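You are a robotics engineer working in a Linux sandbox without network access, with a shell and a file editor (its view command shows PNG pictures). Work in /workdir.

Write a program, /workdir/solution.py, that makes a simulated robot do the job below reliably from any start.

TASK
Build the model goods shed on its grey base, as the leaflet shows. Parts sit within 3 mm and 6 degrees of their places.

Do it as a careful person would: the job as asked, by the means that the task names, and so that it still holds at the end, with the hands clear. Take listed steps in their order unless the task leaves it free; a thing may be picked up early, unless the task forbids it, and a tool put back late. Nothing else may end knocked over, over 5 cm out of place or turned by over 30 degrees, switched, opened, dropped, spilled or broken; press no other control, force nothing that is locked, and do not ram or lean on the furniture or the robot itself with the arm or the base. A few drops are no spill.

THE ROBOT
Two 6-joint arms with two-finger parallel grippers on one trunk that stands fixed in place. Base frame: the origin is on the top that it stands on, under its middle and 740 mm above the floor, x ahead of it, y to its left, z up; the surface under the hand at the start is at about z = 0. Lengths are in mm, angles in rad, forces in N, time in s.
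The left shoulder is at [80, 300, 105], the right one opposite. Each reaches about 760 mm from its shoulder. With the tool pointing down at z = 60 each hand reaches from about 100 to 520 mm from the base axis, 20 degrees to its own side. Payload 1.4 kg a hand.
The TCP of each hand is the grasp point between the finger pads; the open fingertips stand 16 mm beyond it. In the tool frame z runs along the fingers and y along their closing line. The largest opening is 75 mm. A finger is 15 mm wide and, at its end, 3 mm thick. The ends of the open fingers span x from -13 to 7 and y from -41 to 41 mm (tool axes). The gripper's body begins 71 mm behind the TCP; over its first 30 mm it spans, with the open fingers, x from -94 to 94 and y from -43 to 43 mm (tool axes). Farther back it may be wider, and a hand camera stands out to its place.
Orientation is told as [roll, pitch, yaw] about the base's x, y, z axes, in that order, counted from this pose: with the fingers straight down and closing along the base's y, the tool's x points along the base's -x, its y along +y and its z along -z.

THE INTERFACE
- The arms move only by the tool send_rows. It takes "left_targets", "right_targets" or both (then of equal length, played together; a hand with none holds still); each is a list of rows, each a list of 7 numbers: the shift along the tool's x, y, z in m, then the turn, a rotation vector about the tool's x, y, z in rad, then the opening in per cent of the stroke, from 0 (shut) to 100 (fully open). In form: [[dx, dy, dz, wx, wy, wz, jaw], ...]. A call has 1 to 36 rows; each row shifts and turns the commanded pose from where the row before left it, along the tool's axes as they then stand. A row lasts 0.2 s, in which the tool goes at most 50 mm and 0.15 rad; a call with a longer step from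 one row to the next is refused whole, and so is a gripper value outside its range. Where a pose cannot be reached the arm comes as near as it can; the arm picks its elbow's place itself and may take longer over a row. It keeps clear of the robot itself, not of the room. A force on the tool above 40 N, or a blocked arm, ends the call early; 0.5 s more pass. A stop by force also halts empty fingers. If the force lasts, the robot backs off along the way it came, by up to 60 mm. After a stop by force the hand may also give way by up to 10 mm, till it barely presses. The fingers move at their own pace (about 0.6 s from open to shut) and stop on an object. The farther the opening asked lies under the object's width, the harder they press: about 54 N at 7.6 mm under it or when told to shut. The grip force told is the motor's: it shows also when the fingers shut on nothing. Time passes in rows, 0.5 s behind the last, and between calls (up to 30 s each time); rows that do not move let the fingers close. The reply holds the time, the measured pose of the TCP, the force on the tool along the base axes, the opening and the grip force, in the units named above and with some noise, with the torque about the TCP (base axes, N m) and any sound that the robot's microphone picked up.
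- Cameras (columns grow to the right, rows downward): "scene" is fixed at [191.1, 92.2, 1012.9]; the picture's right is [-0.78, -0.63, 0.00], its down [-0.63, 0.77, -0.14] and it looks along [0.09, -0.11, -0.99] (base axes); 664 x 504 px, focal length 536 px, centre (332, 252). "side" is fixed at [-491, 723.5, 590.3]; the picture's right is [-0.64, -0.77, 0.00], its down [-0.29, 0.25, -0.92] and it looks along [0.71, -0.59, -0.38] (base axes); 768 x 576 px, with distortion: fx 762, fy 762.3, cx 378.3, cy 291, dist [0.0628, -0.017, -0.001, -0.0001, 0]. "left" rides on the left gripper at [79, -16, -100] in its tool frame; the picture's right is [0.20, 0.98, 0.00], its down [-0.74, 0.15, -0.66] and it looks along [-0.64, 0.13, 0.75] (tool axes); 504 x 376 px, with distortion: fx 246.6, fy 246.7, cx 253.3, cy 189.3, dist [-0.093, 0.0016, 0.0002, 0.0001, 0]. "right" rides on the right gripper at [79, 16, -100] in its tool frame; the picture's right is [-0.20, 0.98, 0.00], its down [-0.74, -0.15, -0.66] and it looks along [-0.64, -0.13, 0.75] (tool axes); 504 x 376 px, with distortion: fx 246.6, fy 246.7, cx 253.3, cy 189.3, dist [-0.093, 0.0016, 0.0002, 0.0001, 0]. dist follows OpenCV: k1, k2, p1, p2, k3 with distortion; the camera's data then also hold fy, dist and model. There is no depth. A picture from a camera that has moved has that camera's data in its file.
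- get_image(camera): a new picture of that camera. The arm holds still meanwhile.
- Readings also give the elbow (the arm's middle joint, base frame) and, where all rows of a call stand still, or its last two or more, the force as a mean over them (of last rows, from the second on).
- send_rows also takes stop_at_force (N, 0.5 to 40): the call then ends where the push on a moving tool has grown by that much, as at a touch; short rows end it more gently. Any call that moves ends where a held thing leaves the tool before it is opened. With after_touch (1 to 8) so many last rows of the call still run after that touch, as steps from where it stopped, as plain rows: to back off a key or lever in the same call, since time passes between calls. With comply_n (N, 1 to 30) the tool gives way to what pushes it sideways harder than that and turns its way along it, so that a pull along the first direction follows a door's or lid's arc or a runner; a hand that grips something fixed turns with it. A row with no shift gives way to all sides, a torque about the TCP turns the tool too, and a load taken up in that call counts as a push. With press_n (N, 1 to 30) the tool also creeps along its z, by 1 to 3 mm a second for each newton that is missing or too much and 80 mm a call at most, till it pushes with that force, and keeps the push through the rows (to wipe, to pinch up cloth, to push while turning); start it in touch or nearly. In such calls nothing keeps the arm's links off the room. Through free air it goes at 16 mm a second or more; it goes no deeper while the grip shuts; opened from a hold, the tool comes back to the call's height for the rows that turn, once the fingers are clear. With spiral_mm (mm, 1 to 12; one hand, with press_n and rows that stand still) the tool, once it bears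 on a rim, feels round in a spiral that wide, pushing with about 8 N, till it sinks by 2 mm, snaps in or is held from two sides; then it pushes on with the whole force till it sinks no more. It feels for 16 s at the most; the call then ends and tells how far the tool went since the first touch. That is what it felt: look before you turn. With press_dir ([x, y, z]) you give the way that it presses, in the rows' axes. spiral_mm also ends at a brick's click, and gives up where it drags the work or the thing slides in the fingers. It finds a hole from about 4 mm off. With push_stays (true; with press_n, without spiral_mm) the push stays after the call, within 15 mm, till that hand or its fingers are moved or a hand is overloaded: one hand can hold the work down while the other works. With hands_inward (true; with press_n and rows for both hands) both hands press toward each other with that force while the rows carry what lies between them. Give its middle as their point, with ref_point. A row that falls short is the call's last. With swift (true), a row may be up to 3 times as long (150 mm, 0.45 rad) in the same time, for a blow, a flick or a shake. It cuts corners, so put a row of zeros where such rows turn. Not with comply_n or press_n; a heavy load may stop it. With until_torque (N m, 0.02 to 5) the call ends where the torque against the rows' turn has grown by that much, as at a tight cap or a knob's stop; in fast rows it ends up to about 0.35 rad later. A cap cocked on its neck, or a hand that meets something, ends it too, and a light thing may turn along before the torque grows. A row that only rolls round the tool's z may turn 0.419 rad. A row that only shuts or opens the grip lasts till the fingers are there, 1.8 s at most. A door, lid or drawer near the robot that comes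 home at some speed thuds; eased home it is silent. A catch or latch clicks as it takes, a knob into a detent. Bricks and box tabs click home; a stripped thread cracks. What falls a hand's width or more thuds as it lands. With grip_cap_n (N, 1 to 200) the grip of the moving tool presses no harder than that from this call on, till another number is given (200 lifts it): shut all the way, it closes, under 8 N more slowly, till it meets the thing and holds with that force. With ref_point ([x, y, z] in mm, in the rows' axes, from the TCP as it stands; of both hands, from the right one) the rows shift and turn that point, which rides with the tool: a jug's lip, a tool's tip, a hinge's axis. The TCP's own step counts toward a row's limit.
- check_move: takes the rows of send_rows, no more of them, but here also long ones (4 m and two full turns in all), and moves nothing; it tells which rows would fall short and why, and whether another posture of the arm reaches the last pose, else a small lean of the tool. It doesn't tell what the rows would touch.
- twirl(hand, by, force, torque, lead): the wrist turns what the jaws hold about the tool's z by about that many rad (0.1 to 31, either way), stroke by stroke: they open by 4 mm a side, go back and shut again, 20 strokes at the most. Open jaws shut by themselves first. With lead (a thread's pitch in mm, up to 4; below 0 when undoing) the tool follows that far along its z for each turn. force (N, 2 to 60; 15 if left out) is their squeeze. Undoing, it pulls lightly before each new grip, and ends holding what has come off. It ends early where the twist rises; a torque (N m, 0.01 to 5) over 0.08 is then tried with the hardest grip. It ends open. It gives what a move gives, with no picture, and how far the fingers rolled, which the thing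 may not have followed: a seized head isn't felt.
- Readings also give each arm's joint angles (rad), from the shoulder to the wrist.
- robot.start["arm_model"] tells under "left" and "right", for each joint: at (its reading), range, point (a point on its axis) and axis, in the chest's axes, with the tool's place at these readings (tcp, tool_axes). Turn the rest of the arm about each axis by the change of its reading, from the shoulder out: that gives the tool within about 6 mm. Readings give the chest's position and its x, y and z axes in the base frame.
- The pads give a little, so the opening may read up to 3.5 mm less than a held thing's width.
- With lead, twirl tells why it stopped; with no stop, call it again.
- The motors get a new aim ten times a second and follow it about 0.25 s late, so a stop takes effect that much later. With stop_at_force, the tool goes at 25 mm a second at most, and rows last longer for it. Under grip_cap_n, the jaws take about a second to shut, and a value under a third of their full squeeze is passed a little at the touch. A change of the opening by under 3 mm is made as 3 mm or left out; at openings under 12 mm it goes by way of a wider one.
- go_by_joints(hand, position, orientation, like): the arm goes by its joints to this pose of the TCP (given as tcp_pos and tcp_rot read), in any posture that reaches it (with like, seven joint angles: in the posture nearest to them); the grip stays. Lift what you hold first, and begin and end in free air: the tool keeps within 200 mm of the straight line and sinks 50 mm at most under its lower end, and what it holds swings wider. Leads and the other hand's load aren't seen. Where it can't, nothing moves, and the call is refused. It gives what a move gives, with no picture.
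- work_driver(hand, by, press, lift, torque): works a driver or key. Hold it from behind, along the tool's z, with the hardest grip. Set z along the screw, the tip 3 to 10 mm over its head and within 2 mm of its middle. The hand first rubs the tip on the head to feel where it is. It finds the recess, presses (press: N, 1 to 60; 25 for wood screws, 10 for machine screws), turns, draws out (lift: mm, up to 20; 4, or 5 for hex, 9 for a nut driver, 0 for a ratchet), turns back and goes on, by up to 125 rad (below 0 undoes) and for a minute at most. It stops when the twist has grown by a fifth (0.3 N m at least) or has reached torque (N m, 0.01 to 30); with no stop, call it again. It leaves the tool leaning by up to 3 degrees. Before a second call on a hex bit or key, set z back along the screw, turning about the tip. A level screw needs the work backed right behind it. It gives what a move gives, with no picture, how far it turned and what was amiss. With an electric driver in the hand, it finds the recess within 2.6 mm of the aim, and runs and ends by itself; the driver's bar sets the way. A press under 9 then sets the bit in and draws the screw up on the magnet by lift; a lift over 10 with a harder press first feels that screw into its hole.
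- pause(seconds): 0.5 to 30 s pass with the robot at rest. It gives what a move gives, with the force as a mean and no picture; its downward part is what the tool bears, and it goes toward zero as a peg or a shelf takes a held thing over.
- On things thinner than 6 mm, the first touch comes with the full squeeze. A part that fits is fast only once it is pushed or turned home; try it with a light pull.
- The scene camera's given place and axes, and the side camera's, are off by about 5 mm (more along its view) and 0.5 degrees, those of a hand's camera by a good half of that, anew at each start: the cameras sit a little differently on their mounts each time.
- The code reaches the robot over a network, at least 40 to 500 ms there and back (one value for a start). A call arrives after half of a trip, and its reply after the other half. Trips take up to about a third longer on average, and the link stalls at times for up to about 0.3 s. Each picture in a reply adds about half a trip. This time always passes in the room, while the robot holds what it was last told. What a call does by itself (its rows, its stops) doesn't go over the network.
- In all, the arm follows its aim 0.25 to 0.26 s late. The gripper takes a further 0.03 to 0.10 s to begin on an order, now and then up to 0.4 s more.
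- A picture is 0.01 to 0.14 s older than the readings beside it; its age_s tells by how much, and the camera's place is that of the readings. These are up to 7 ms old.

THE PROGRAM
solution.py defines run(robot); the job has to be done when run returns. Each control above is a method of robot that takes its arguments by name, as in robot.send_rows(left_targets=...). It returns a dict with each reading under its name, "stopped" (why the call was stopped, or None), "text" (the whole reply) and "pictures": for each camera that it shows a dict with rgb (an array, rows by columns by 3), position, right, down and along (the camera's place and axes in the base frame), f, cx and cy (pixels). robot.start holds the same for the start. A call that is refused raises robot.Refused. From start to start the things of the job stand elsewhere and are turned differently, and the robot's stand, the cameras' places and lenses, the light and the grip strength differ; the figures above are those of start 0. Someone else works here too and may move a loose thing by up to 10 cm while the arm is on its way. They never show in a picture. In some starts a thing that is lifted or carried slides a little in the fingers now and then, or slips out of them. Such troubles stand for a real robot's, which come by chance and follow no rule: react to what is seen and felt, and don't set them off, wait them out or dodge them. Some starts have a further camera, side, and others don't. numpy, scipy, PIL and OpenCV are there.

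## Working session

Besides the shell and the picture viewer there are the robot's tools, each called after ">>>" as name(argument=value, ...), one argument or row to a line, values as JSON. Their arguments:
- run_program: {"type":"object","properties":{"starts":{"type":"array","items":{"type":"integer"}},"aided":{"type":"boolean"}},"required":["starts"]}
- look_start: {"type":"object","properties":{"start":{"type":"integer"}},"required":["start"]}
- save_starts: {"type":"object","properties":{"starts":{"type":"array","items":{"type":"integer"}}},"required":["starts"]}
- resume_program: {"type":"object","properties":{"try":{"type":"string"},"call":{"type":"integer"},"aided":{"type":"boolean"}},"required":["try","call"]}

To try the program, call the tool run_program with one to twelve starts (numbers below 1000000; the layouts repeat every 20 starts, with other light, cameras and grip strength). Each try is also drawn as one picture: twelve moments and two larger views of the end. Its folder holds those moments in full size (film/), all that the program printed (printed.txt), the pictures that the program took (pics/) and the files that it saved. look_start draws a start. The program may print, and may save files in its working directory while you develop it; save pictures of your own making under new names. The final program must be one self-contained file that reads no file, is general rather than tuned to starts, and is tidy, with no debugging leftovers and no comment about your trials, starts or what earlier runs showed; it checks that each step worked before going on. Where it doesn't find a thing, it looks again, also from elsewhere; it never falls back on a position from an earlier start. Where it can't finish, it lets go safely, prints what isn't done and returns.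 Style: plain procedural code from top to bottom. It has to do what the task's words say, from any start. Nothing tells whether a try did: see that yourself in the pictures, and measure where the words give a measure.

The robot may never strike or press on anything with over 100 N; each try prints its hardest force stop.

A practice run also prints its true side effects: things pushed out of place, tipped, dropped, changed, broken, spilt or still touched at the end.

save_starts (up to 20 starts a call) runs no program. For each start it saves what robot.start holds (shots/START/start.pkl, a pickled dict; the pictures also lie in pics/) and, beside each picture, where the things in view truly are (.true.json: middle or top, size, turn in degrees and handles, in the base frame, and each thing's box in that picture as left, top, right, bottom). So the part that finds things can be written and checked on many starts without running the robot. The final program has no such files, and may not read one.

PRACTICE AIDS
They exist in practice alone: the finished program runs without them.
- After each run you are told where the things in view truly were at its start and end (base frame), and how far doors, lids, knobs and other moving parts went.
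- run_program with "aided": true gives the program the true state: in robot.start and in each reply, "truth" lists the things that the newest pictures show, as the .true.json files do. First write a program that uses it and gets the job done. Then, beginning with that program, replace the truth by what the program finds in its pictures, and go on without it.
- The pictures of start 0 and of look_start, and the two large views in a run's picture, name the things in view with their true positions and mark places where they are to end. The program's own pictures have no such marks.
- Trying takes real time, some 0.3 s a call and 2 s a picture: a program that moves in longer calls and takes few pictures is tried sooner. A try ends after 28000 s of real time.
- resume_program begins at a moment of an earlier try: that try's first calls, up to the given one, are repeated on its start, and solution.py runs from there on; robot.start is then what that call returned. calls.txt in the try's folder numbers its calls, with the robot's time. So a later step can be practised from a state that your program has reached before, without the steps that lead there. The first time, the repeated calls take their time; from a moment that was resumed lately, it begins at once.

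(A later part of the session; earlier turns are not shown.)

View /workdir/v/a.png

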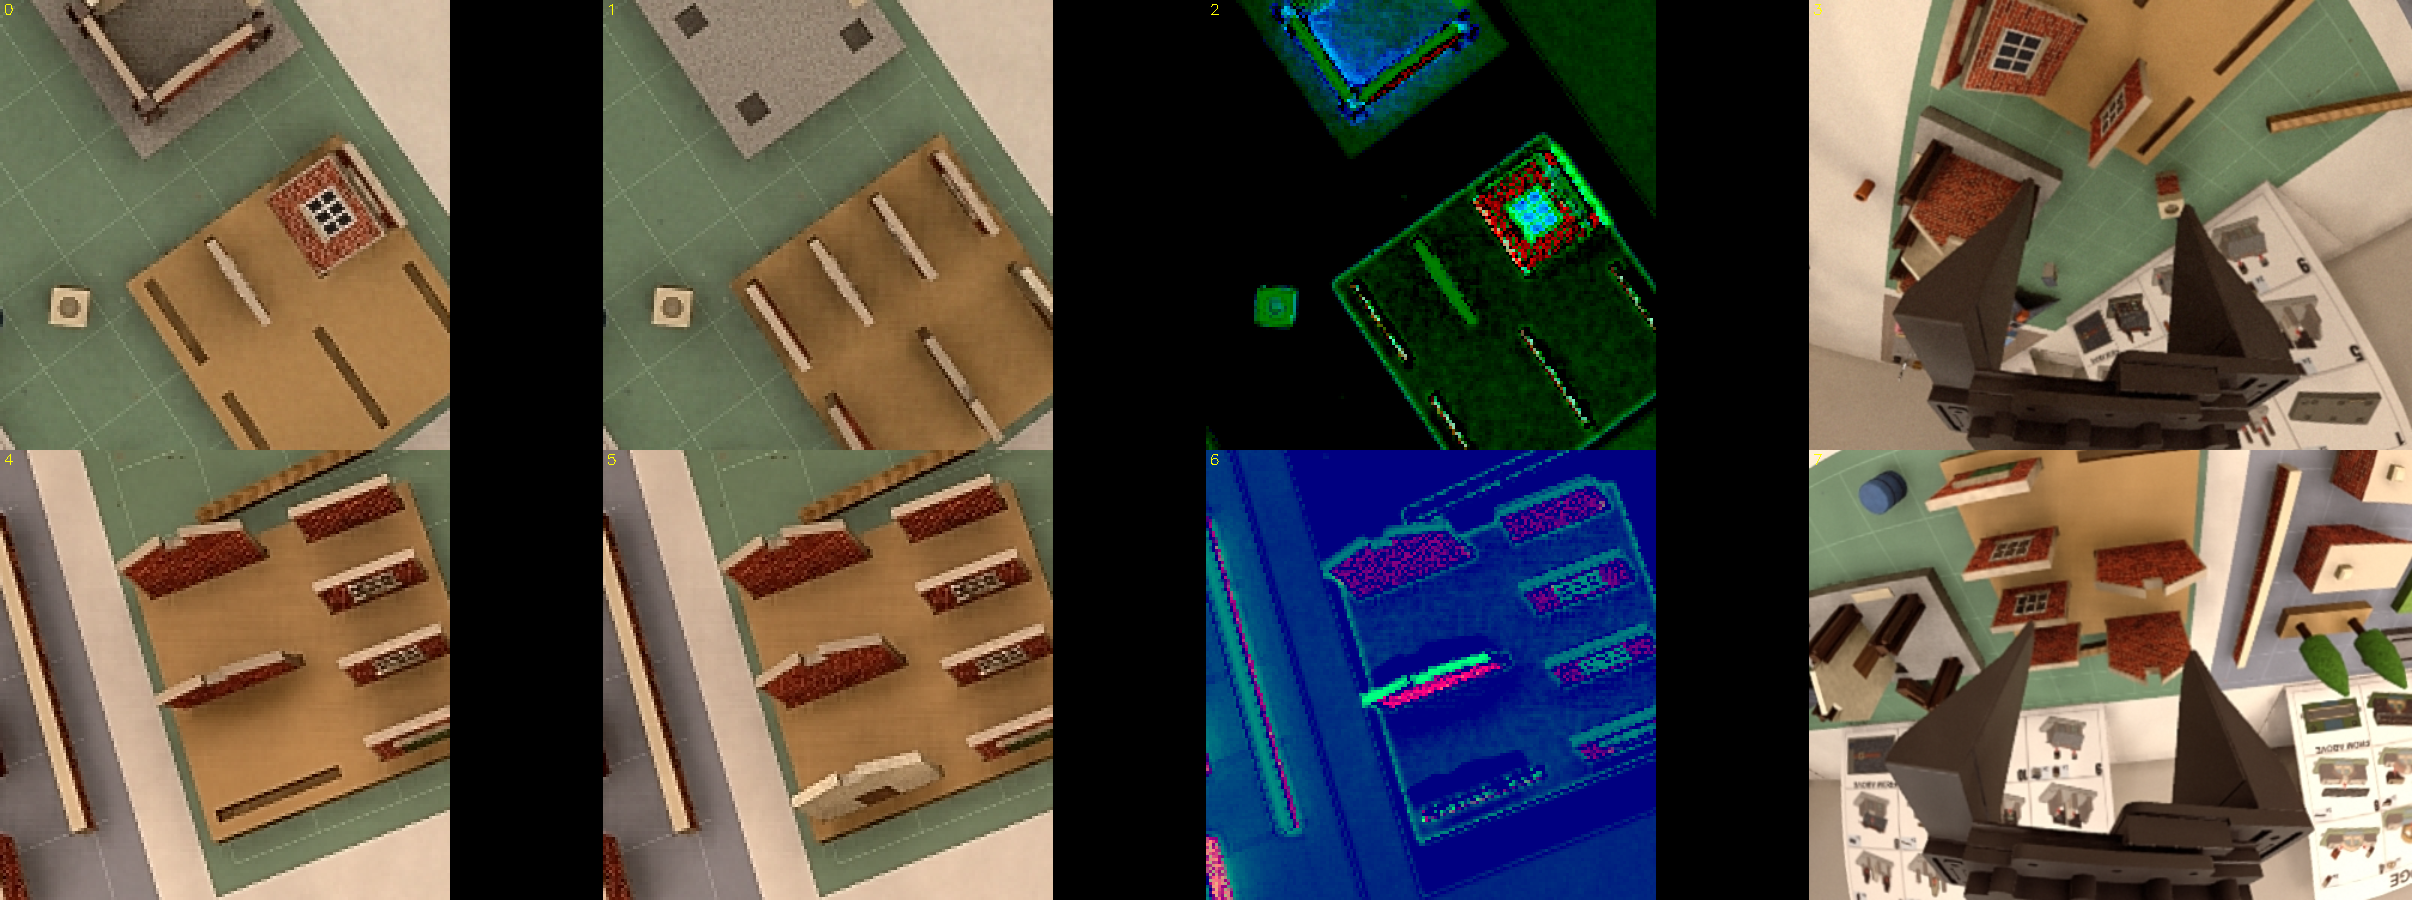

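```bash
cd /workdir; wc -l dev/src/*.py; cat dev/src/a_math.py dev/src/c_parts.py dev/src/d_map.py
```

```text
    85 dev/src/a_math.py
   132 dev/src/b_shapes.py
   112 dev/src/c_parts.py
   103 dev/src/d_map.py
   254 dev/src/e_vision.py
   216 dev/src/f_arms.py
   171 dev/src/g_plan.py
   110 dev/src/h_find.py
    99 dev/src/h_gone.py
   286 dev/src/h_look.py
   185 dev/src/i_grasp.py
   307 dev/src/j_build.py
    16 dev/src/k_run.py
  2076 total
"""Builds the model goods shed as its leaflet shows. Lengths are in mm, angles in rad.

The fixed camera finds the parts. The hand cameras then fit solid models of the parts to the
edges in their pictures, which tells where the hand, the held part and its seat truly are.
"""
import itertools

import cv2
import numpy as np
from scipy.spatial import ConvexHull
from scipy.spatial.transform import Rotation

DEG = np.pi / 180
RANDOM = np.random.default_rng(1)


# ---------------------------------------------------------------- poses

def rotation(vector):
    return cv2.Rodrigues(np.asarray(vector, float))[0]


def rotation_vector(R):
    return Rotation.from_matrix(R).as_rotvec()


def pose(R, p=(0, 0, 0)):
    T = np.zeros(np.shape(R)[:-2] + (4, 4))
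    T[..., :3, :3], T[..., :3, 3], T[..., 3, 3] = R, p, 1
    return T


def turn(axis, angles):
    """The poses that are turned by these angles about the axis "x", "y" or "z"."""
    i, j = {"x": (1, 2), "y": (2, 0), "z": (0, 1)}[axis]
    T = np.zeros(np.shape(angles) + (4, 4)) + np.eye(4)
    T[..., i, i] = T[..., j, j] = np.cos(angles)
    T[..., j, i], T[..., i, j] = np.sin(angles), -np.sin(angles)
    return T


def at(x=0.0, y=0.0, z=0.0, yaw=0.0):
    T = turn("z", yaw)
    T[..., 0, 3], T[..., 1, 3], T[..., 2, 3] = x, y, z
    return T


def inverse(T):
    return np.linalg.inv(T)


def apply(T, points):
    return np.asarray(points, float) @ np.swapaxes(T[..., :3, :3], -1, -2) + T[..., None, :3, 3]


def nudge(six):
    """The pose of a shift and a turn."""
    return pose(rotation(six[3:]), six[:3])


def offset(A, B):
    """The shift and turn that lead from pose A to pose B, in the axes of A."""
    D = inverse(A) @ B
    return np.r_[D[:3, 3], rotation_vector(D[:3, :3])]


def yaw_of(T):
    return np.arctan2(T[1, 0] - T[0, 1], T[0, 0] + T[1, 1])


def lean_of(T):
    return np.arccos(np.clip(T[2, 2], -1, 1))


def spread(x, y, z, roll, pitch, yaw):
    """The covariance of a pose, from deviations in mm and degrees."""
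    return np.diag(np.square([x, y, z, roll * DEG, pitch * DEG, yaw * DEG]))


def length(v):
    return np.linalg.norm(v, axis=-1)


def unit(v):
    return v / np.maximum(length(v), 1e-9)[..., None]


# ---------------------------------------------------------------- the kit

FINGER_SECTIONS = [(13.7, 7, -4, -0.3, 2.5), (0.2, 7.5, -15.8, -0.5, 4.5), (-13.5, 7.5, -27.9, 0.3, 7),
                   (-57.7, 7.6, -68.0, 3.2, 25.0), (-62.0, 7.6, -90.0, 3.2, 25.0)]  # z, front, back, inside, outside
SOCKETS = [(x, y) for x in (-78, -10, 58) for y in (-40, 40)]
RACK_HOLES = [(x, y) for x in (25, -25) for y in (48, 0, -48)]
RACK_SLOTS = {"door": (-69, -48), "window 1": (-23, -48), "window 2": (23, -48), "plain": (69, -48),
              "partition": (-69, 42), "gable 1": (0, 42), "gable 2": (69, 42)}
RACKED = {**{f"post {number}": ("post rack", at(*hole, 4)) for number, hole in enumerate(RACK_HOLES, 1)},
          **{name: ("wall rack", at(*slot, 4, np.pi / 2)) for name, slot in RACK_SLOTS.items()}}
LOOSE = ("base", "roof", "beam", "chimney", "barrel", "vent", "pot")
DECK = 18.0


def finger(side):
    solids = [solid([(x, side * y, z) for z, *xy in pair for x in xy[:2] for y in xy[2:]], "finger")
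              for pair in zip(FINGER_SECTIONS, FINGER_SECTIONS[1:])]
    return shape(solids + [box((-90, 9), sorted((-60 * side, 25 * side)), (-100, -60), "finger")], above=-45)


def oblongs(middles, x_size, y_size):
    return [(x - x_size / 2, x + x_size / 2, y - y_size / 2, y + y_size / 2) for x, y in middles]


def base():
    slab = pierced((-101.9, 101.9), (-61.9, 61.9), (0, DECK), oblongs(SOCKETS, 16.7, 16.7), 5, "stone")
    step = box((-63.9, -24.2), (-57.9, -48.7), (DECK, 20), "step")
    return shape([*slab, step], [block(204, 124, (0, DECK), "stone")], above=1)


def wall_rack():
    slots = list(RACK_SLOTS.values())
    return shape(pierced((-81.9, 81.9), (-85, 85), (0, 13.7), oblongs(slots[:4], 7.6, 61.1) + oblongs(slots[4:], 7.6, 73.3), 4, "rack"))


def post():
    ribs = [(3.5, 14), (3.5, 70), (5, 74.5)]
    solids = [block(16, 16, (0, 14), "post"), stack([(8.6, 8.6, 14), (8.6, 8.6, 70), (7.8, 7.8, 74.5)], "post")]
    return shape(solids + [solid([(a * x, b * y, z) for w, z in ribs for x in (w, 8) for y in (w, 8)], "post")
                           for a in (-1, 1) for b in (-1, 1)])


def panel(*joinery):
    return shape([block(58.8, 5.5, (0, 61), "cream"), block(55.9, 5.6, (0, 59.2), "brick"), *joinery])


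def notched(half, eaves, peak, notch, floor, thickness, paint):
    """The solids of a gable-shaped plate with a notch in its peak."""
    wall = [(side * x, z) for x, z in ((half, 0), (half, eaves), (notch, floor)) for side in (-1, 1)]
    horns = [[(side * half, eaves), (side * notch, peak), (side * notch, eaves)] for side in (-1, 1)]
    return [plate(outline, thickness, paint) for outline in (wall, *horns)]


def gable(thickness, *facing):
    hull = plate([(side * x, z) for x, z in ((35.5, 0), (35.5, 71.3), (5.5, 92.2)) for side in (-1, 1)], 6, "cream")
    return shape([*notched(35.4, 71.2, 92.2, 5.5, 80, thickness, "cream"), *facing], [hull])


def roof():
    slopes = [solid([(x, a * y, z) for x in (-82, 82) for y, z in ((56.2, 4.2), (54, 0), (0, 43.1), (0, 39.7))], "slate") for a in (-1, 1)]
    ridge = [prism(xs, ((6, 39.1), (6, 47.8), (3.2, 50.3)), "ridge") for xs in ((-82, -62), (-36, 36), (62, 82))]
    collars = [part for x, dx, dy in ((-47, 14.9, 10.9), (50, 13.9, 13.9))
               for part in pierced((x - dx, x + dx), (-dy, dy), (34, 52.1), oblongs([(x, 0)], 2 * dx - 6.7, 2 * dy - 6.7), 43.2, "lead", "lead")]
    hulls = [prism((-82, 82), ((56, 0), (56, 3), (0, 42)), "slate"), block(164, 12, (38, 50), "ridge")]
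    return shape(slopes + ridge + collars, hulls + [box((x - 14, x + 14), (-14, 14), (34, 52), "lead") for x in (-49, 49)])


def leaflet():
    def patch(ys, heights, proud, paint):
        return solid(apply(turn("y", 30 * DEG), list(itertools.product((-proud, 1), ys, heights))), paint)

    sketches = [patch((y - 30, y + 30), (h - 18, h + 18), 0.1, "print") for y in (-150, -50, 50, 150) for h in (38, 125, 213)]
    return shape([patch((-211, 211), (1.2, 303), 0, "paper"), patch((-196.5, -105.8), (17.5, 73), 0.2, "ink"),
                  *map(faint, [patch((-85, -10), (22, 72), 0.2, "ink"), *sketches])],
                 [plate([(-3, 0), (149, 266), (250, 0)], 427, "paper")], pitch=4.0)


FINGERS = {side: finger(side) for side in (-1, 1)}
FORMS = {
    "mat": shape([block(326, 640, (0.4, 0.7), "mat")], pitch=4.0),
    "leaflet": leaflet(),
    "base": base(),
    "post rack": shape(pierced((-41.9, 41.9), (-67.8, 67.8), (0, 13.7), oblongs(RACK_HOLES, 18.1, 18.1), 4, "rack")),
    "wall rack": wall_rack(),
    "post": post(),
    "plain": panel(),
    "window": panel(faint(block(26.3, 5.9, (25.2, 49.7), "pane")), block(29, 9.7, (22.7, 25.2), "cream")),
    "door": panel(block(30.1, 6.4, (0, 42.5), "green"), block(33.9, 11.4, (42.5, 47), "cream")),
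    "gable": gable(5.5, *notched(34, 70.1, 89.7, 5.7, 76.7, 5.6, "brick")),
    "partition": gable(5.85),
    "beam": shape([prism((-76, 76), ((4.1, 0), (5, 4), (5, 11.4), (0, 15)), "beam")]),
    "roof": roof(),
    "chimney": shape([stack([(17.9, 17.9, 0), (19.8, 19.8, 1), (19.8, 19.8, 8.9)], "cream"), block(19.8, 19.8, (8.9, 32.8), "brick"),
                      block(21.8, 21.8, (32.8, 41.7), "cream"), drum(6.4, (41.7, 41.75), "flue")]),
    "vent": shape([stack([(19.6, 11.9, 0), (22, 14.3, 1.2), (22, 14.3, 24.5)], "zinc"), faint(block(18.3, 14.4, (10.3, 21.1), "pane")),
                   stack([(25.4, 16.9, 24.5), (11, 0, 31)], "lid")]),
    "barrel": shape([drum(10.7, (0, 29.8), "blue", 1.0)]),
    "pot": shape([drum(6.05, (0, 20), "clay", 1.5), drum(6.7, (20, 22), "clay"), drum(4.2, (22, 22.05), "soot")]),
}
# In how many ways each kind of thing looks the same when it is turned about its upright axis, if not in two.
WAYS = {"post": 4, "chimney": 4, "barrel": 36, "pot": 18, "roof": 1, "base": 1, "wall rack": 1}


def kind_of(name):
    return name.rstrip(" 0123456789")


def symmetries(name):
    ways = WAYS.get(kind_of(name), 2)
    return turn("z", np.arange(ways) * 2 * np.pi / ways)


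# ---------------------------------------------------------------- the map

# Every thing, arm and camera is a frame with a pose in its parent. COV tells how sure all these
# poses are: each frame has six rows in it, and so has each set of an arm's joint errors.
FRAMES = {}
COV = np.zeros((330, 330))


def put(name, T, cov, parent=None, form=None):
    """Enters a frame anew, forgetting what was known of its pose."""
    frame = FRAMES.setdefault(name, {"rows": slice(6 * len(FRAMES), 6 * len(FRAMES) + 6), "form": form})
    rows = frame["rows"]
    frame.update(T=T, parent=parent, gain=np.eye(len(COV))[rows], errors=np.zeros(6), absent=False, sure=False)
    COV[rows, :] = COV[:, rows] = 0
    COV[rows, rows] = cov


def loosen(name, cov):
    rows = FRAMES[name]["rows"]
    COV[rows, rows] += cov


def lineage(name):
    return [name] + lineage(FRAMES[name]["parent"]) if name else []


def where(name, seen_from=None):
    frame = FRAMES[name]
    T = where(frame["parent"]) @ frame["T"] if frame["parent"] else frame["T"]
    return inverse(where(seen_from)) @ T if seen_from else T


def things():
    return [name for name, frame in FRAMES.items() if frame["form"] and not any(FRAMES[other]["absent"] for other in lineage(name))]


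def family(name):
    """A thing and all that stands on it."""
    return [other for other in things() if name in lineage(other)]


def scenery():
    """The things that do not ride on a hand."""
    return [name for name in things() if not set(lineage(name)) & set(HANDS)]


def rates(name, seen_from=None):
    """How the pose of a frame, as seen from another, changes with each row of the map."""
    total = np.zeros((6, len(COV)))
    for other in set(lineage(name)) ^ set(lineage(seen_from)):
        X = where(name, other)
        back = X[:3, :3].T
        carried = np.block([[back, back @ np.cross(np.eye(3), X[:3, 3]).T], [np.zeros((3, 3)), back]])
        total += (1 if other in lineage(name) else -1) * carried @ FRAMES[other]["gain"]
    return total


def doubt(name, seen_from=None):
    """The deviations of the pose of a frame, as seen from another."""
    A = rates(name, seen_from)
    return np.sqrt(np.diag(A @ COV @ A.T))


def hang(name, parent):
    """From now on the frame moves with this parent."""
    A, rows = rates(name, parent), FRAMES[name]["rows"]
    COV[rows, :] = A @ COV
    COV[:, rows] = COV @ A.T
    FRAMES[name].update(T=where(name, parent), parent=parent)


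def correct(step):
    """Nudges all frames and joint errors by their rows of this step."""
    for frame in FRAMES.values():
        frame["T"] = frame["T"] @ nudge(step[frame["rows"]])
        frame["errors"] = frame["errors"] + step[frame["rows"]]
    for hand in HANDS:
        place_arm(hand)


def learn(A, misses, cov):
    """Takes in that the quantities with the rates A are larger by these misses than mapped."""
    gain = COV @ A.T @ np.linalg.inv(A @ COV @ A.T + cov)
    COV[:] -= gain @ A @ COV
    COV[:] = (COV + COV.T) / 2
    correct(gain @ misses)


def settle(name, T, deviations, seen_from=None):
    """Takes in that a frame has this pose, within these deviations in its own axes."""
    learn(rates(name, seen_from), offset(where(name, seen_from), T), spread(*deviations))


def remember():
    return COV.copy(), {name: dict(frame) for name, frame in FRAMES.items()}


def recall(memory):
    COV[:] = memory[0]
    for name, frame in memory[1].items():
        FRAMES[name].update(frame)
```

```bash
cd /workdir; cat dev/src/h_find.py dev/src/h_gone.py dev/src/h_look.py
```

```text
# ---------------------------------------------------------------- finding things

WORK_AREA = np.array([(0.0, -760.0), (660.0, 760.0)])
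COLOUR_DOUBT = np.array([0.7, 0.28, 0.28], np.float32)


def mismatch(tones, wanted):
    """From 0 to about 2: how unlike these tones are."""
    return 0.5 * np.log1p(np.square((tones - wanted) / COLOUR_DOUBT).sum(-1))


def pixel_grid(low, high, stride):
    """The middles of the squares of stride by stride pixels, from the low square up to the high one."""
    return (np.stack(np.meshgrid(np.arange(low[0], high[0]), np.arange(low[1], high[1])), -1) + 0.5) * stride - 0.5


def exposed(colours, gain):
    """The tones that usual colours get in a picture with this gain for red, green and blue."""
    return tone(np.minimum((colours + 25.0) * gain - 25, 255)).astype(np.float32)


def colour_gain(rgb, choices):
    """The gain under which most pixels show their colour of one of the choices, and each choice shows."""
    def worth(gain):
        return sum(np.exp(-4 * mismatch(tone(rgb), exposed(colours, gain))).sum() ** 0.5 for colours in choices)

    best = max(np.concatenate([((rgb + 25) / (colours + 25))[::len(rgb) // 40 + 1] for colours in choices]), key=worth)
    for size in (0.06, 0.03):
        best = max([best, *best * np.exp(RANDOM.normal(0, size, (25, 1)) + RANDOM.normal(0, size / 4, (25, 3)))], key=worth)
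    return best


def compare(view, names, stride):
    """The picture's tones, how badly these things explain them, how high those stand there, and the colour gain."""
    C, size = where(view["camera"]), view["size"] // stride
    directions = rays(view, pixel_grid((0, 0), size, stride).reshape(-1, 2))
    depth, _, colours, _ = cast(C, directions, names)
    points = apply(C, directions * depth[:, None])
    rgb = cv2.resize(view["rgb"][:size[1] * stride, :size[0] * stride], size, interpolation=cv2.INTER_AREA)
    inside = np.flatnonzero(((points[:, :2] > WORK_AREA[0]) & (points[:, :2] < WORK_AREA[1])).all(1))
    some = RANDOM.choice(inside, 3000) if len(inside) else np.arange(len(points))
    choices = [colours[some]] if "mat" in names else [colours[some], np.array(PAINTS["mat"][0])]
    gain = colour_gain(rgb.reshape(-1, 3)[some], choices)
    tones = tone(rgb)
    return (tones, mismatch(tones, exposed(colours, gain).reshape(tones.shape)), points[:, 2].reshape(tones.shape[:2])), gain


def slide(view, name, compared, gain, stride, reach):
    """Slides the likeness of a thing over the picture by up to so many squares.

    Returns how much better, up to 1, it explains the picture at its best, and the shift on the table to there.
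    """
    C, names = where(view["camera"]), family(name)
    outline = np.concatenate([apply(where(other), FRAMES[other]["form"]["outline"]) for other in names])
    pixels = np.clip(project(view, apply(inverse(C), outline)), -0.2 * view["size"], 1.2 * view["size"]) / stride
    low, high = pixels.min(0).astype(int) - 5, pixels.max(0).astype(int) + 7
    grid = pixel_grid(low, high, stride)
    _, owner, colour, _ = cast(C, rays(view, grid.reshape(-1, 2)), names)
    inside = (owner >= 0).reshape(grid.shape[:2]).astype(np.float32)
    rim = cv2.dilate(inside, np.ones((11, 11))) - cv2.dilate(inside, np.ones((5, 5)))
    rows, columns = [np.arange(low[k] - reach, high[k] + reach) for k in (1, 0)]
    tones, miss, height = [image[np.ix_(rows.clip(0, len(image) - 1), columns.clip(0, image.shape[1] - 1))] for image in compared]
    shown = (height < outline[:, 2].max()) * np.outer(rows == rows.clip(0, len(compared[1]) - 1), columns == columns.clip(0, compared[1].shape[1] - 1))
    score = -(name != "leaflet") * 0.7 * cv2.matchTemplate(miss * shown, rim, cv2.TM_CCORR) / rim.sum()
    _, firsts, shade = np.unique(colour @ (1, 512, 512 ** 2) * (owner >= 0), return_index=True, return_inverse=True)
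    for k in range(1, len(firsts)):
        better = (miss - mismatch(tones, exposed(colour[firsts[k]], gain))) * shown
        score += cv2.matchTemplate(better, (shade == k).reshape(inside.shape).astype(np.float32), cv2.TM_CCORR) / inside.sum()
    _, best, _, spot = cv2.minMaxLoc(score)
    middle = outline.mean(0)
    way = C[:3, :3] @ rays(view, project(view, apply(inverse(C), [middle]))[0] + (np.array(spot) - reach) * stride)
    return best, C[:3, 3] + way * (middle[2] - C[2, 3]) / way[2] - middle


def candidates(view, name, span, area):
    """The poses, with scores and the best first, in which the picture may show a thing that stands
    upright within this area, turned by up to this angle either way."""
    frame, C, kept = FRAMES[name], where(view["camera"]), FRAMES[name]["T"]
    size = (frame["form"]["high"] - frame["form"]["low"])[:2]
    pixel = C[2, 3] / view["focal"][0]
    stride, cell = int(np.sqrt(size.prod()) / pixel / 35) + 1, 0.09 * C[2, 3] + 0.1 * size.max()
    others = [other for other in things() if other not in family(name)]
    compared, gain = compare(view, others, stride)
    taken = hulls_of(set(others) - {"mat"}) + FIXTURES["trunk"] + FIXTURES["columns"]
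    cells = np.stack(np.meshgrid(*[np.linspace(a, b, int((b - a) / cell) * 2 + 3)[1::2] for a, b in area.T], 0), -1).reshape(-1, 3)
    seen = apply(inverse(C), cells)
    cells = cells[(seen[:, 2] > 0.5 * length(seen)) & (np.abs(project(view, seen) / view["size"] - 0.5) < 0.56).all(1)]

    def attempt(T, reach):
        frame["T"] = T
        score, shift = slide(view, name, compared, gain, stride, int(reach / pixel / stride) + 1)
        T = at(*shift) @ T
        free = score > 0 and (T[:2, 3] > area[0]).all() and (T[:2, 3] < area[1]).all() and gaps(apply(T, [frame["form"]["outline"].mean(0)]), 0, taken) > 0
        return score if free else -1.0, T

    step = 30 * DEG * min(1.0, (size.min() / size.max()) ** 0.5 * 1.2)
    yaws = np.linspace(-span, span, 2 * int(2 * span / step) + 3)[1::2]
    found = [max((attempt(at(*middle, yaw), 0.75 * cell) for yaw in yaws), key=first) for middle in cells]
    found = sorted(found, key=first, reverse=True)[:4]
    for turned in (0.33 * step, 0.11 * step):
        found = [max((attempt(pose(rotation((0, 0, k * turned)) @ T[:3, :3], T[:3, 3]), 0.15 * cell) for k in (-1, 0, 1)), key=first)
                 for _, T in found]
    frame["T"] = kept
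    return sorted(found, key=first, reverse=True)


def first(pair):
    return pair[0]


# ---------------------------------------------------------------- finding a thing that has been moved or has fallen

CUBE_TURNS = pose(Rotation.create_group("O").as_matrix())
GRID = 2.0
FIRST_VIEWS = {}


def clue(view, name):
    """Adds to a picture how much better than the map each paint of a missing thing explains each spot of it.
    What the fixed camera has shown from the start counts for less."""
    stride = 1 if view["camera"] == "scene camera" else 2
    (tones, miss, height), gain = compare(view, [other for other in things() if name not in lineage(other)], stride)
    miss, better = cv2.erode(miss, np.ones((3, 3))), np.zeros((len(PAINTS), *miss.shape), np.float32)
    for paint in np.unique(skin_of(name)[:, 6]).astype(int):
        better[paint, 1:-1, 1:-1] = (miss - mismatch(tones, exposed(PAINT_COLOURS[paint, :, None, None], gain)).min(0))[1:-1, 1:-1]
    if stride == 1:
        change = cv2.blur(mismatch(tones, tone(FIRST_VIEWS["scene"]["rgb"])), (3, 3))
        better = np.minimum(better, better * (0.3 + 2 * change))
    return {**view, "pose": where(view["camera"]), "stride": stride, "better": better, "height": height}


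def skin_of(name):
    """Points on a thing and all that is on it, in its own axes, with their normals and paints."""
    skins = [(where(other, name), frame["form"]["skin"]) for other, frame in FRAMES.items() if frame["form"] and name in lineage(other)]
    return np.concatenate([np.c_[apply(T, skin[:, :3]), skin[:, 3:6] @ T[:3, :3].T, skin[:, 6]] for T, skin in skins])


def support_for(view, points, paints):
    """How strongly a clue speaks for these paints at these points; 0 where they are hidden."""
    pixels = (project(view, apply(inverse(view["pose"]), points)) + 0.5) / view["stride"]
    columns, rows = np.moveaxis(np.clip(pixels, 0, np.array(view["height"].shape[::-1]) - 1).astype(int), -1, 0)
    return view["better"][paints, rows, columns] * (view["height"][rows, columns] < points[..., 2] + 3)


def relief(name, area):
    """The points of a grid over this area, at the height of what stands there besides this thing."""
    grid = np.stack(np.meshgrid(*[np.arange(low, high, GRID) for low, high in area.T], indexing="ij"), -1)
    directions = np.c_[grid.reshape(-1, 2) / 1e5, np.full(grid.size // 2, -1.0)]
    depth = cast(at(z=1e5), directions, [other for other in scenery() if not {name, "leaflet"} & set(lineage(other))])[0]
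    return np.dstack([grid, cv2.erode((1e5 - depth).reshape(grid.shape[:2]), np.ones((3, 3)))])


def likelihood(points, last, searched):
    """From 0 to 1: a thing is likeliest to be near where it was last, clear of the robot, and not where it was sought in vain."""
    chance = (gaps(points[..., None, :], 0, FIXTURES["trunk"] + FIXTURES["columns"]) > 20) / (1 + (length(points[..., :2] - last[:2]) / 250) ** 2)
    for place in searched:
        chance *= 1 - 0.4 * np.exp(-(length(points[..., :2] - place[:2]) / 30) ** 2)
    return chance


def resting_poses(clues, name, area, last, searched):
    """The few poses, with scores and the best first, in which a thing lies in this area so that it explains the clues."""
    ground, skin = relief(name, area), RANDOM.permutation(skin_of(name))[:300]
    middle, size = skin[:, :3].mean(0), length(np.ptp(skin[:, :3], axis=0))
    leaning = np.array([1.0, 1.0, 0.0]) * (name in STEPS)
    turns = CUBE_TURNS[(CUBE_TURNS[:, 2, 2] > 0.5) | (name in STEPS)]

    def lay(poses, count):
        """Lets poses of the thing's middle down onto the ground, and scores them by so many points."""
        points = apply(poses, skin[:count, :3] - middle)
        cells = np.clip((points[..., :2] - area[0]) / GRID + 0.5, 0, np.array(ground.shape[:2]) - 1).astype(int)
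        lift = (ground[cells[..., 0], cells[..., 1], 2] - points[..., 2]).max(-1)
        points[..., 2] += lift[..., None]
        poses[..., 2, 3] += lift
        normals, total = skin[:count, 3:6] @ np.swapaxes(poses[..., :3, :3], -1, -2), 0
        for view in clues:
            facing = np.maximum((normals * unit(view["pose"][:3, 3] - points)).sum(-1), 0)
            total += 4 * (facing * support_for(view, points, skin[:count, 6].astype(int))).mean(-1)
        return total * likelihood(poses[..., :3, 3], last, searched)

    def shaken(poses, shift, angle):
        sizes = RANDOM.random((len(poses), 1)) * (RANDOM.random((len(poses), 5)) < 0.6)
        turned = Rotation.from_rotvec(RANDOM.normal(0, angle, (len(poses), 3)) * sizes[:, 2:] * (leaning + (0, 0, 1))).as_matrix()
        return pose(turned @ poses[:, :3, :3], poses[:, :3, 3] + np.c_[RANDOM.normal(0, shift, (len(poses), 2)) * sizes[:, :2], 0 * sizes[:, 0]])

    def climb(poses, widths, count):
        for width in widths:
            tries = shaken(np.repeat(poses, 24, axis=0), width * size / 8, width * 0.5).reshape(-1, 24, 4, 4)
            tries[:, 0] = poses
            scores = lay(tries, count)
            poses = tries[np.arange(len(tries)), scores.argmax(1)]
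        order = np.argsort(-scores.max(1))
        return poses[order], scores.max(1)[order]

    spots = (ground + (0, 0, 5)).reshape(-1, 3)
    heat = sum(support_for(view, spots, np.unique(skin[:, 6:], axis=0).astype(int)).max(0) for view in clues)
    heat = cv2.GaussianBlur(np.maximum(heat, 1e-3).reshape(ground.shape[:2]), (0, 0), size / 8 / GRID).ravel()
    heat = (heat * likelihood(spots, last, searched)) ** 4
    spots = RANDOM.choice(spots, 8000, p=heat / heat.sum())
    poses = shaken(at(*spots.T, RANDOM.uniform(-np.pi, np.pi, len(spots))) @ RANDOM.choice(turns, len(spots)), size / 8, 0.4)
    poses, _ = climb(poses[np.argsort(-lay(poses, 80))[:60]], (1, 1, 1, 0.7, 0.7, 0.5, 0.5), 120)
    poses, scores = climb(np.concatenate([poses[:8], poses[0] @ turns]), (0.7, 0.7, 0.5, 0.5, 0.35, 0.35, 0.2, 0.2, 0.1, 0.1), 300)
    found = []
    for score, T in zip(scores, poses @ at(*-middle)):
        if all(np.trace((inverse(other) @ T @ symmetries(name)).T).max() < 3.5 for _, other in found):
            found.append((score, T))
    return found[:4]


# ---------------------------------------------------------------- looking

# How far each loose thing must be turned each way to show all its looks, in degrees.
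YAW_SPANS = {"base": 180, "roof": 180, "beam": 90, "chimney": 45, "barrel": 0, "vent": 90, "pot": 0, "mat": 5, "leaflet": 10}
TWINS = {"base": 180, "roof": 180, "vent": 90}  # turned by this, they look much the same from afar
ROUGHLY, TUMBLED, UNSETTLED = spread(6, 6, 0.3, 0.05, 0.05, 4), spread(2.5, 2.5, 2.5, 5, 5, 5), spread(2, 1, 2, 1.5, 1.5, 1)
CREEP, SLID = spread(0.15, 0.02, 0.3, 0.05, 0.2, 0.05), spread(0.5, 0, 0.5, 0, 3.5, 0)
# How a part may have moved in the fingers: down by so many mm, and tipped toward its heavier end by so many degrees.
SLIDES = [(down, 0) for down in (0, -4, 3, 7, 11, 15)] + list(itertools.product((2, 9), (8, 16, 25, 35)))


def picture(robot, camera):
    return make_view(camera + " camera", robot.get_image(camera=camera)["pictures"][camera])


def share_of(shown, names):
    """The share of the edges of these things that a fit has found; 0 if hardly any are in view."""
    counts, shares = np.array([shown.get(name, (0, 0)) for name in names], float).reshape(-1, 2).T
    return counts @ shares / counts.sum() if counts.sum() >= 14 else 0.0


def confirm(view, names):
    """Fits these things to the picture and keeps the fit if their edges show. Things that
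    spoil it are left out and count as unsure from then on. Returns the things that show."""
    before = remember()
    shown = fit(view, names) if names else {}
    missed = [name for name, (count, share) in shown.items() if count >= 40 and share < 0.2]
    rest = [name for name in names if name not in missed]
    if missed and share_of(shown, rest) > 0.4:
        recall(before)
        shown = fit(view, rest)
    if share_of(shown, rest) <= 0.4:
        recall(before)
        return []
    for name in missed:
        FRAMES[name]["sure"] = False
    return [name for name in rest if share_of(shown, [name]) > 0.4]


def spot(view, name, cov, enough):
    """Seeks a thing, with all that is on it, round its mapped pose and that of its twin. True if enough of its edges show."""
    before, results = remember(), []
    for twin in {0, TWINS.get(name, 0)}:
        FRAMES[name]["T"] = FRAMES[name]["T"] @ turn("z", twin * DEG)
        loosen(name, cov)
        fit(view, family(name))
        results.append((share_of(fit(view, family(name)), family(name)), remember()))
        recall(before)
    share, best = max(results, key=first)
    say("  share", name, round(share, 2))
    if share > enough:
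        recall(best)
        for other in family(name):
            FRAMES[other]["sure"] = True
    return share > enough


def check_grip(view, hand, room):
    """Fits the held part where it has been in the fingers or, if that is clearly better and
    shows in the picture, where it may have slid to, with this much room below it."""
    held, grip, before = ARMS[hand]["held"], hand + " grip", remember()
    down, results = np.r_[-where(grip)[2, :3] * (1, 0, 1), 0, 0, 0], [(0.3, before)]

    def outline(seen_from):
        return apply(where(held, seen_from), FRAMES[held]["form"]["outline"])

    unmoved, lever = project(view, outline(view["camera"])), np.cross(outline(grip).mean(0) - (0, 0, 8), down[:3])[1]
    for slid, tipped in SLIDES:
        if slid > room + 2 or tipped and (abs(lever) < 10 or max(map(first, results[:7])) > 0.5):
            continue
        FRAMES[grip]["T"] = FRAMES[grip]["T"] @ nudge(slid * down) @ at(z=8) @ turn("y", np.sign(lever) * tipped * DEG) @ at(z=-8)
        loosen(grip, SLID + 6 * np.outer(down, down) if slid else CREEP)
        fit(view, [held])
        if not slid:
            results.append((agreement(view, held), remember()))
        else:
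            shows = length(project(view, outline(view["camera"])) - unmoved).mean() > 2.2
            results.append((shows * agreement(view, held) - max(0.05, 0.22 * (1 - results[1][0])), remember()))
        recall(before)
    recall(max(results, key=first)[1])
    say("  NOTE slid" if max(results, key=first)[0] > max(results[1][0], 0.3) else "  grip shares", np.array([r[0] for r in results[1:]]), six(offset(before[1][grip]["T"], FRAMES[grip]["T"])))


def look(robot, hand, name=None, may_hide=False, room=20.0):
    """Takes a picture and corrects the map by it. True unless it fails to show this thing where it is mapped."""
    view, held = picture(robot, hand), ARMS[hand]["held"]
    if held:
        check_grip(view, hand, room)
    shown = confirm(view, [other for other in scenery() if FRAMES[other]["sure"]])
    if not name or FRAMES[name]["sure"] and set(shown) & set(family(name)):
        return True
    if may_hide and len(expected_edges(view, family(name))["index"]) < 40:
        return True
    FRAMES[name]["sure"] = False
    if FRAMES[name]["parent"] or held or lean_of(where(name)) > 4 * DEG:
        return spot(view, name, 0.05 * ROUGHLY if FRAMES[name]["parent"] or held else 0.2 * TUMBLED, 0.45)
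    return spot(view, name, ROUGHLY, 0.65)


def viewpoint(points, names, earlier):
    """A hand and joint angles from which its camera has these points, and many edges of these things,
    in view, from another side than in these earlier camera poses."""
    middle, size = points.mean(0), length(np.ptp(points, axis=0))
    count, best = 600, []
    for hand in HANDS:
        tilt, aside = RANDOM.normal(-5, 15, count) * DEG, RANDOM.normal(0, 8, count) * DEG
        farther = 1 + 0.8 * RANDOM.random(count) ** 2
        T = turn("z", RANDOM.uniform(-np.pi, np.pi, count)) @ turn("x", aside) @ turn("y", tilt) @ DOWN
        sight = unit(RANDOM.normal((0, -0.33, 1), (0.12, 0.06, 0), (count, 3))) * ((150 + 0.35 * size) * farther)[:, None]
        T[:, :3, 3] = middle - apply(T @ FRAMES[hand + " camera"]["T"], sight[:, None])[:, 0]
        q = joints_at(hand, T)
        usable = np.flatnonzero(room_in_joints(hand, q) > 0.05)
        if not len(usable):
            continue
        margin = 15 + 2 * min(doubt(hand)[2], 12)
        usable = usable[clearance(hand, q[usable], [STROKE], obstacles(hand), load_of(hand)) > margin]
        cost = 3 * farther + np.abs(tilt) + np.abs(aside) + 0.15 * length(np.nan_to_num(q) - ARMS[hand]["q"])
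        for C in earlier:
            sides = unit((T @ FRAMES[hand + " camera"]["T"])[:, :3, 3] - middle)
            cost += 3 * np.exp(-np.square(length(sides - unit(C[:3, 3] - middle)) / 0.7))
        for k in usable[np.argsort(cost[usable])[:12]]:
            put("lookout", T[k] @ FRAMES[hand + " camera"]["T"], np.zeros((6, 6)))
            edges = np.bincount(expected_edges({**FIRST_VIEWS[hand], "camera": "lookout"}, names)["index"], minlength=len(names))
            best.append((cost[k] - 3 * np.log(edges + 5).mean(), hand, q[k]))
    return min(best, key=first)[1:] if best else None


def face(robot, name, earlier, margin=0.0, besides=()):
    """Brings a hand's camera before a thing, with this margin round it and these other things in view. Returns the hand, or None."""
    points = apply(where(name), FRAMES[name]["form"]["outline"])
    chosen = viewpoint(np.concatenate([points - (margin, margin, 0), points + (margin, margin, 0)]), [*family(name), *besides], earlier)
    if chosen:
        ARMS[chosen[0]]["jaw"] = STROKE
    return chosen[0] if chosen and travel(robot, *chosen) else None


def inspect(robot, name):
    """Looks at a thing from near by, and if need be from elsewhere. True if it is where it is mapped."""
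    earlier = []
    for _ in range(2):
        hand = face(robot, name, earlier)
        if hand and look(robot, hand, name):
            return True
        earlier += [where(hand + " camera")] if hand else []
    return False


def gauge(robot, name, support):
    """Measures anew, from two sides or more, how a part sits on its support."""
    loosen(name, UNSETTLED)
    earlier = []
    for count in range(5):
        hand = face(robot, name, earlier, 10, [support])
        if hand and look(robot, hand, name, may_hide=True):
            earlier.append(where(hand + " camera"))
        say("  gauged", name, hand, hand and where(hand + " camera", "base")[:3, 3].round(), six(offset(nearest_seat(name), where(name, support))), doubt(name, support)[:3])
        if len(earlier) > 1 and (doubt(name, support)[:3] < 0.25 + 0.12 * count).all():
            break


def seek(view, name, area, shunned=(1e4, 1e4)):
    """Maps an upright thing where the fixed camera's picture shows it best, away from the shunned spot. True if it shows."""
    put(name, at(*area.mean(0)), ROUGHLY, None, FORMS[kind_of(name)])
    found = [T for score, T in candidates(view, name, YAW_SPANS[name] * DEG, area) if score > 0 and length(T[:2, 3] - shunned) > 15]
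    if found:
        FRAMES[name]["T"] = found[0]
        confirm(view, [name])
        loosen(name, ROUGHLY)
    FRAMES[name]["absent"] = not found
    return bool(found)


def round_the_mat():
    return np.clip(where("mat")[:2, 3] + [(-500, -400), (300, 400)], *WORK_AREA)


def fixed_view(robot, heading):
    for hand in HANDS:
        park(robot, hand, heading)
    return picture(robot, "scene")


def overview(robot, ahead=None):
    """The fixed camera's picture with the arms parked. What they hide is filled in from a picture with the arms ahead."""
    ahead, view = ahead or fixed_view(robot, 0.0), fixed_view(robot, 2.3)
    hidden = np.zeros(view["rgb"].shape[:2], np.uint8)
    for hand, arm in ARMS.items():
        centres, radii = arm_balls(hand, arm["q"], hand_balls(hand, [STROKE]))
        seen = apply(inverse(where(view["camera"])), centres)
        for pixel, radius in zip(project(view, seen), (radii + 15) * view["focal"][0] / seen[:, 2]):
            cv2.circle(hidden, pixel.astype(int).tolist(), int(radius), 1, -1)
    return {**view, "rgb": np.where(hidden[..., None], ahead["rgb"], view["rgb"])}


def judge(views, name, poses):
    """Fits a thing to these pictures from each of these poses and keeps the best fit, if it shows well in two of them."""
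    before, results = remember(), [(0.0, None)]
    for T in poses:
        put(name, T, TUMBLED if name in STEPS else ROUGHLY)
        shares = [share_of(fit(view, family(name)), family(name)) for view in 2 * views][len(views):]
        say("  judged", T[:3, 3], T[:3, 2], np.array(shares), np.array([agreement(view, name) for view in views]))
        if sorted(shares)[-2] > 0.55:
            results.append((sum(agreement(view, name) for view in views), remember()))
        recall(before)
    if len(results) > 1:
        recall(max(results, key=first)[1])
        FRAMES[name]["sure"] = True
    return len(results) > 1


def locate(robot, name):
    """Makes sure where a thing is. If it is not where it is mapped, looks again and again, from
    other sides, at the place where the pictures so far make it likeliest to be."""
    absent = FRAMES[name]["absent"]
    if not absent and inspect(robot, name):
        return True
    last, area, views, searched = where(name), round_the_mat(), [], []
    for other in family(name):
        FRAMES[other]["sure"] &= name not in STEPS
    view = overview(robot)
    if name in LOOSE and not absent and seek(view, name, area, last[:2, 3]) and inspect(robot, name):
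        return True
    put(name, last, TUMBLED)
    FRAMES[name]["absent"] = True
    clues = [clue(view, name)]
    for count in range(12):
        found = resting_poses(clues, name, area, last[:3, 3], searched)
        say("  found", name, [(round(float(score), 2), T[:3, 3].round(), T[:3, 2]) for score, T in found])
        FRAMES[name].update(T=found[0][1], absent=False)
        if len(views) > 1 and judge(views[-3:], name, [T for score, T in found if score > 0.6 * found[0][0]] + [last]):
            return True
        if views:
            searched.append(apply(where(name), skin_of(name)[:, :3]).mean(0))
        if found[0][0] < 0.1:
            FRAMES[name]["T"] = at(*np.clip(last[:2, 3] + RANDOM.normal(0, 25 * count, 2), *area))
        hand = face(robot, name, [view["pose"] for view in clues[1:]], 0 if views and found[0][0] > 0.5 else 50)
        FRAMES[name]["absent"] = True
        if hand:
            view = picture(robot, hand)
            confirm(view, [other for other in scenery() if FRAMES[other]["sure"]])
            clues.append(clue(view, name))
            views.append({**view, "camera": f"lookout {len(views) % 3}"})
            put(views[-1]["camera"], np.eye(4), np.zeros((6, 6)), view["camera"])
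            hang(views[-1]["camera"], None)
    FRAMES[name].update(T=last, absent=absent)
    return False


def enter_kit():
    """The mat with the two racks on it, and the parts that stand in those."""
    put("mat", np.eye(4), ROUGHLY, None, FORMS["mat"])
    for rack, place in (("post rack", at(-98, -225)), ("wall rack", at(-53, 225))):
        put(rack, place, spread(2, 2, 0.3, 0.05, 0.05, 0.7), "mat", FORMS[rack])
    for name, (rack, place) in RACKED.items():
        put(name, place, spread(0.4, 0.4, 0.1, 0.3, 0.2, 0.6), rack, FORMS[kind_of(name)])


def beside_the_mat():
    """Hulls for other people's work on either side of the mat: low things, tall things and leaflets."""
    parts = [(360, block(340, 800, (0, 35), "lead")), (405, block(340, 800, (0, 110), "lead")),
             (450, plate([(155, 0), (310, 270), (410, 0)], 800, "lead"))]
    return [moved_hull(part["planes"], where("mat") @ at(y=side * (gap + 400))) for gap, part in parts for side in (-1, 1)]


def survey(robot):
    """Maps the work area from the fixed camera; returns whether the kit is there."""
    pictures = robot.start["pictures"]
    enter_arms(robot.start)
    enter_fixtures(pictures["scene"]["position"])
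    put("scene camera", camera_pose(pictures["scene"]), np.zeros((6, 6)))
    FIXTURES["unknown"] = [box((150, 900), (-900, 900), (0, 100), "lead")["planes"]]
    for hand in HANDS:
        FIRST_VIEWS[hand] = make_view(hand + " camera", pictures[hand])
        confirm(FIRST_VIEWS[hand], [f"{hand} finger {side}" for side in FINGERS])
        set_aim(robot, hand)
    view = FIRST_VIEWS["scene"] = overview(robot, make_view("scene camera", pictures["scene"]))
    enter_kit()
    if not seek(view, "mat", WORK_AREA + [(200, 300), (-200, -300)]):
        return False
    seek(view, "leaflet", where("mat")[:2, 3] + [(60, -150), (220, 150)])
    FIXTURES["unknown"] = beside_the_mat()
    for name in LOOSE:
        seek(view, name, round_the_mat())
    return True
```

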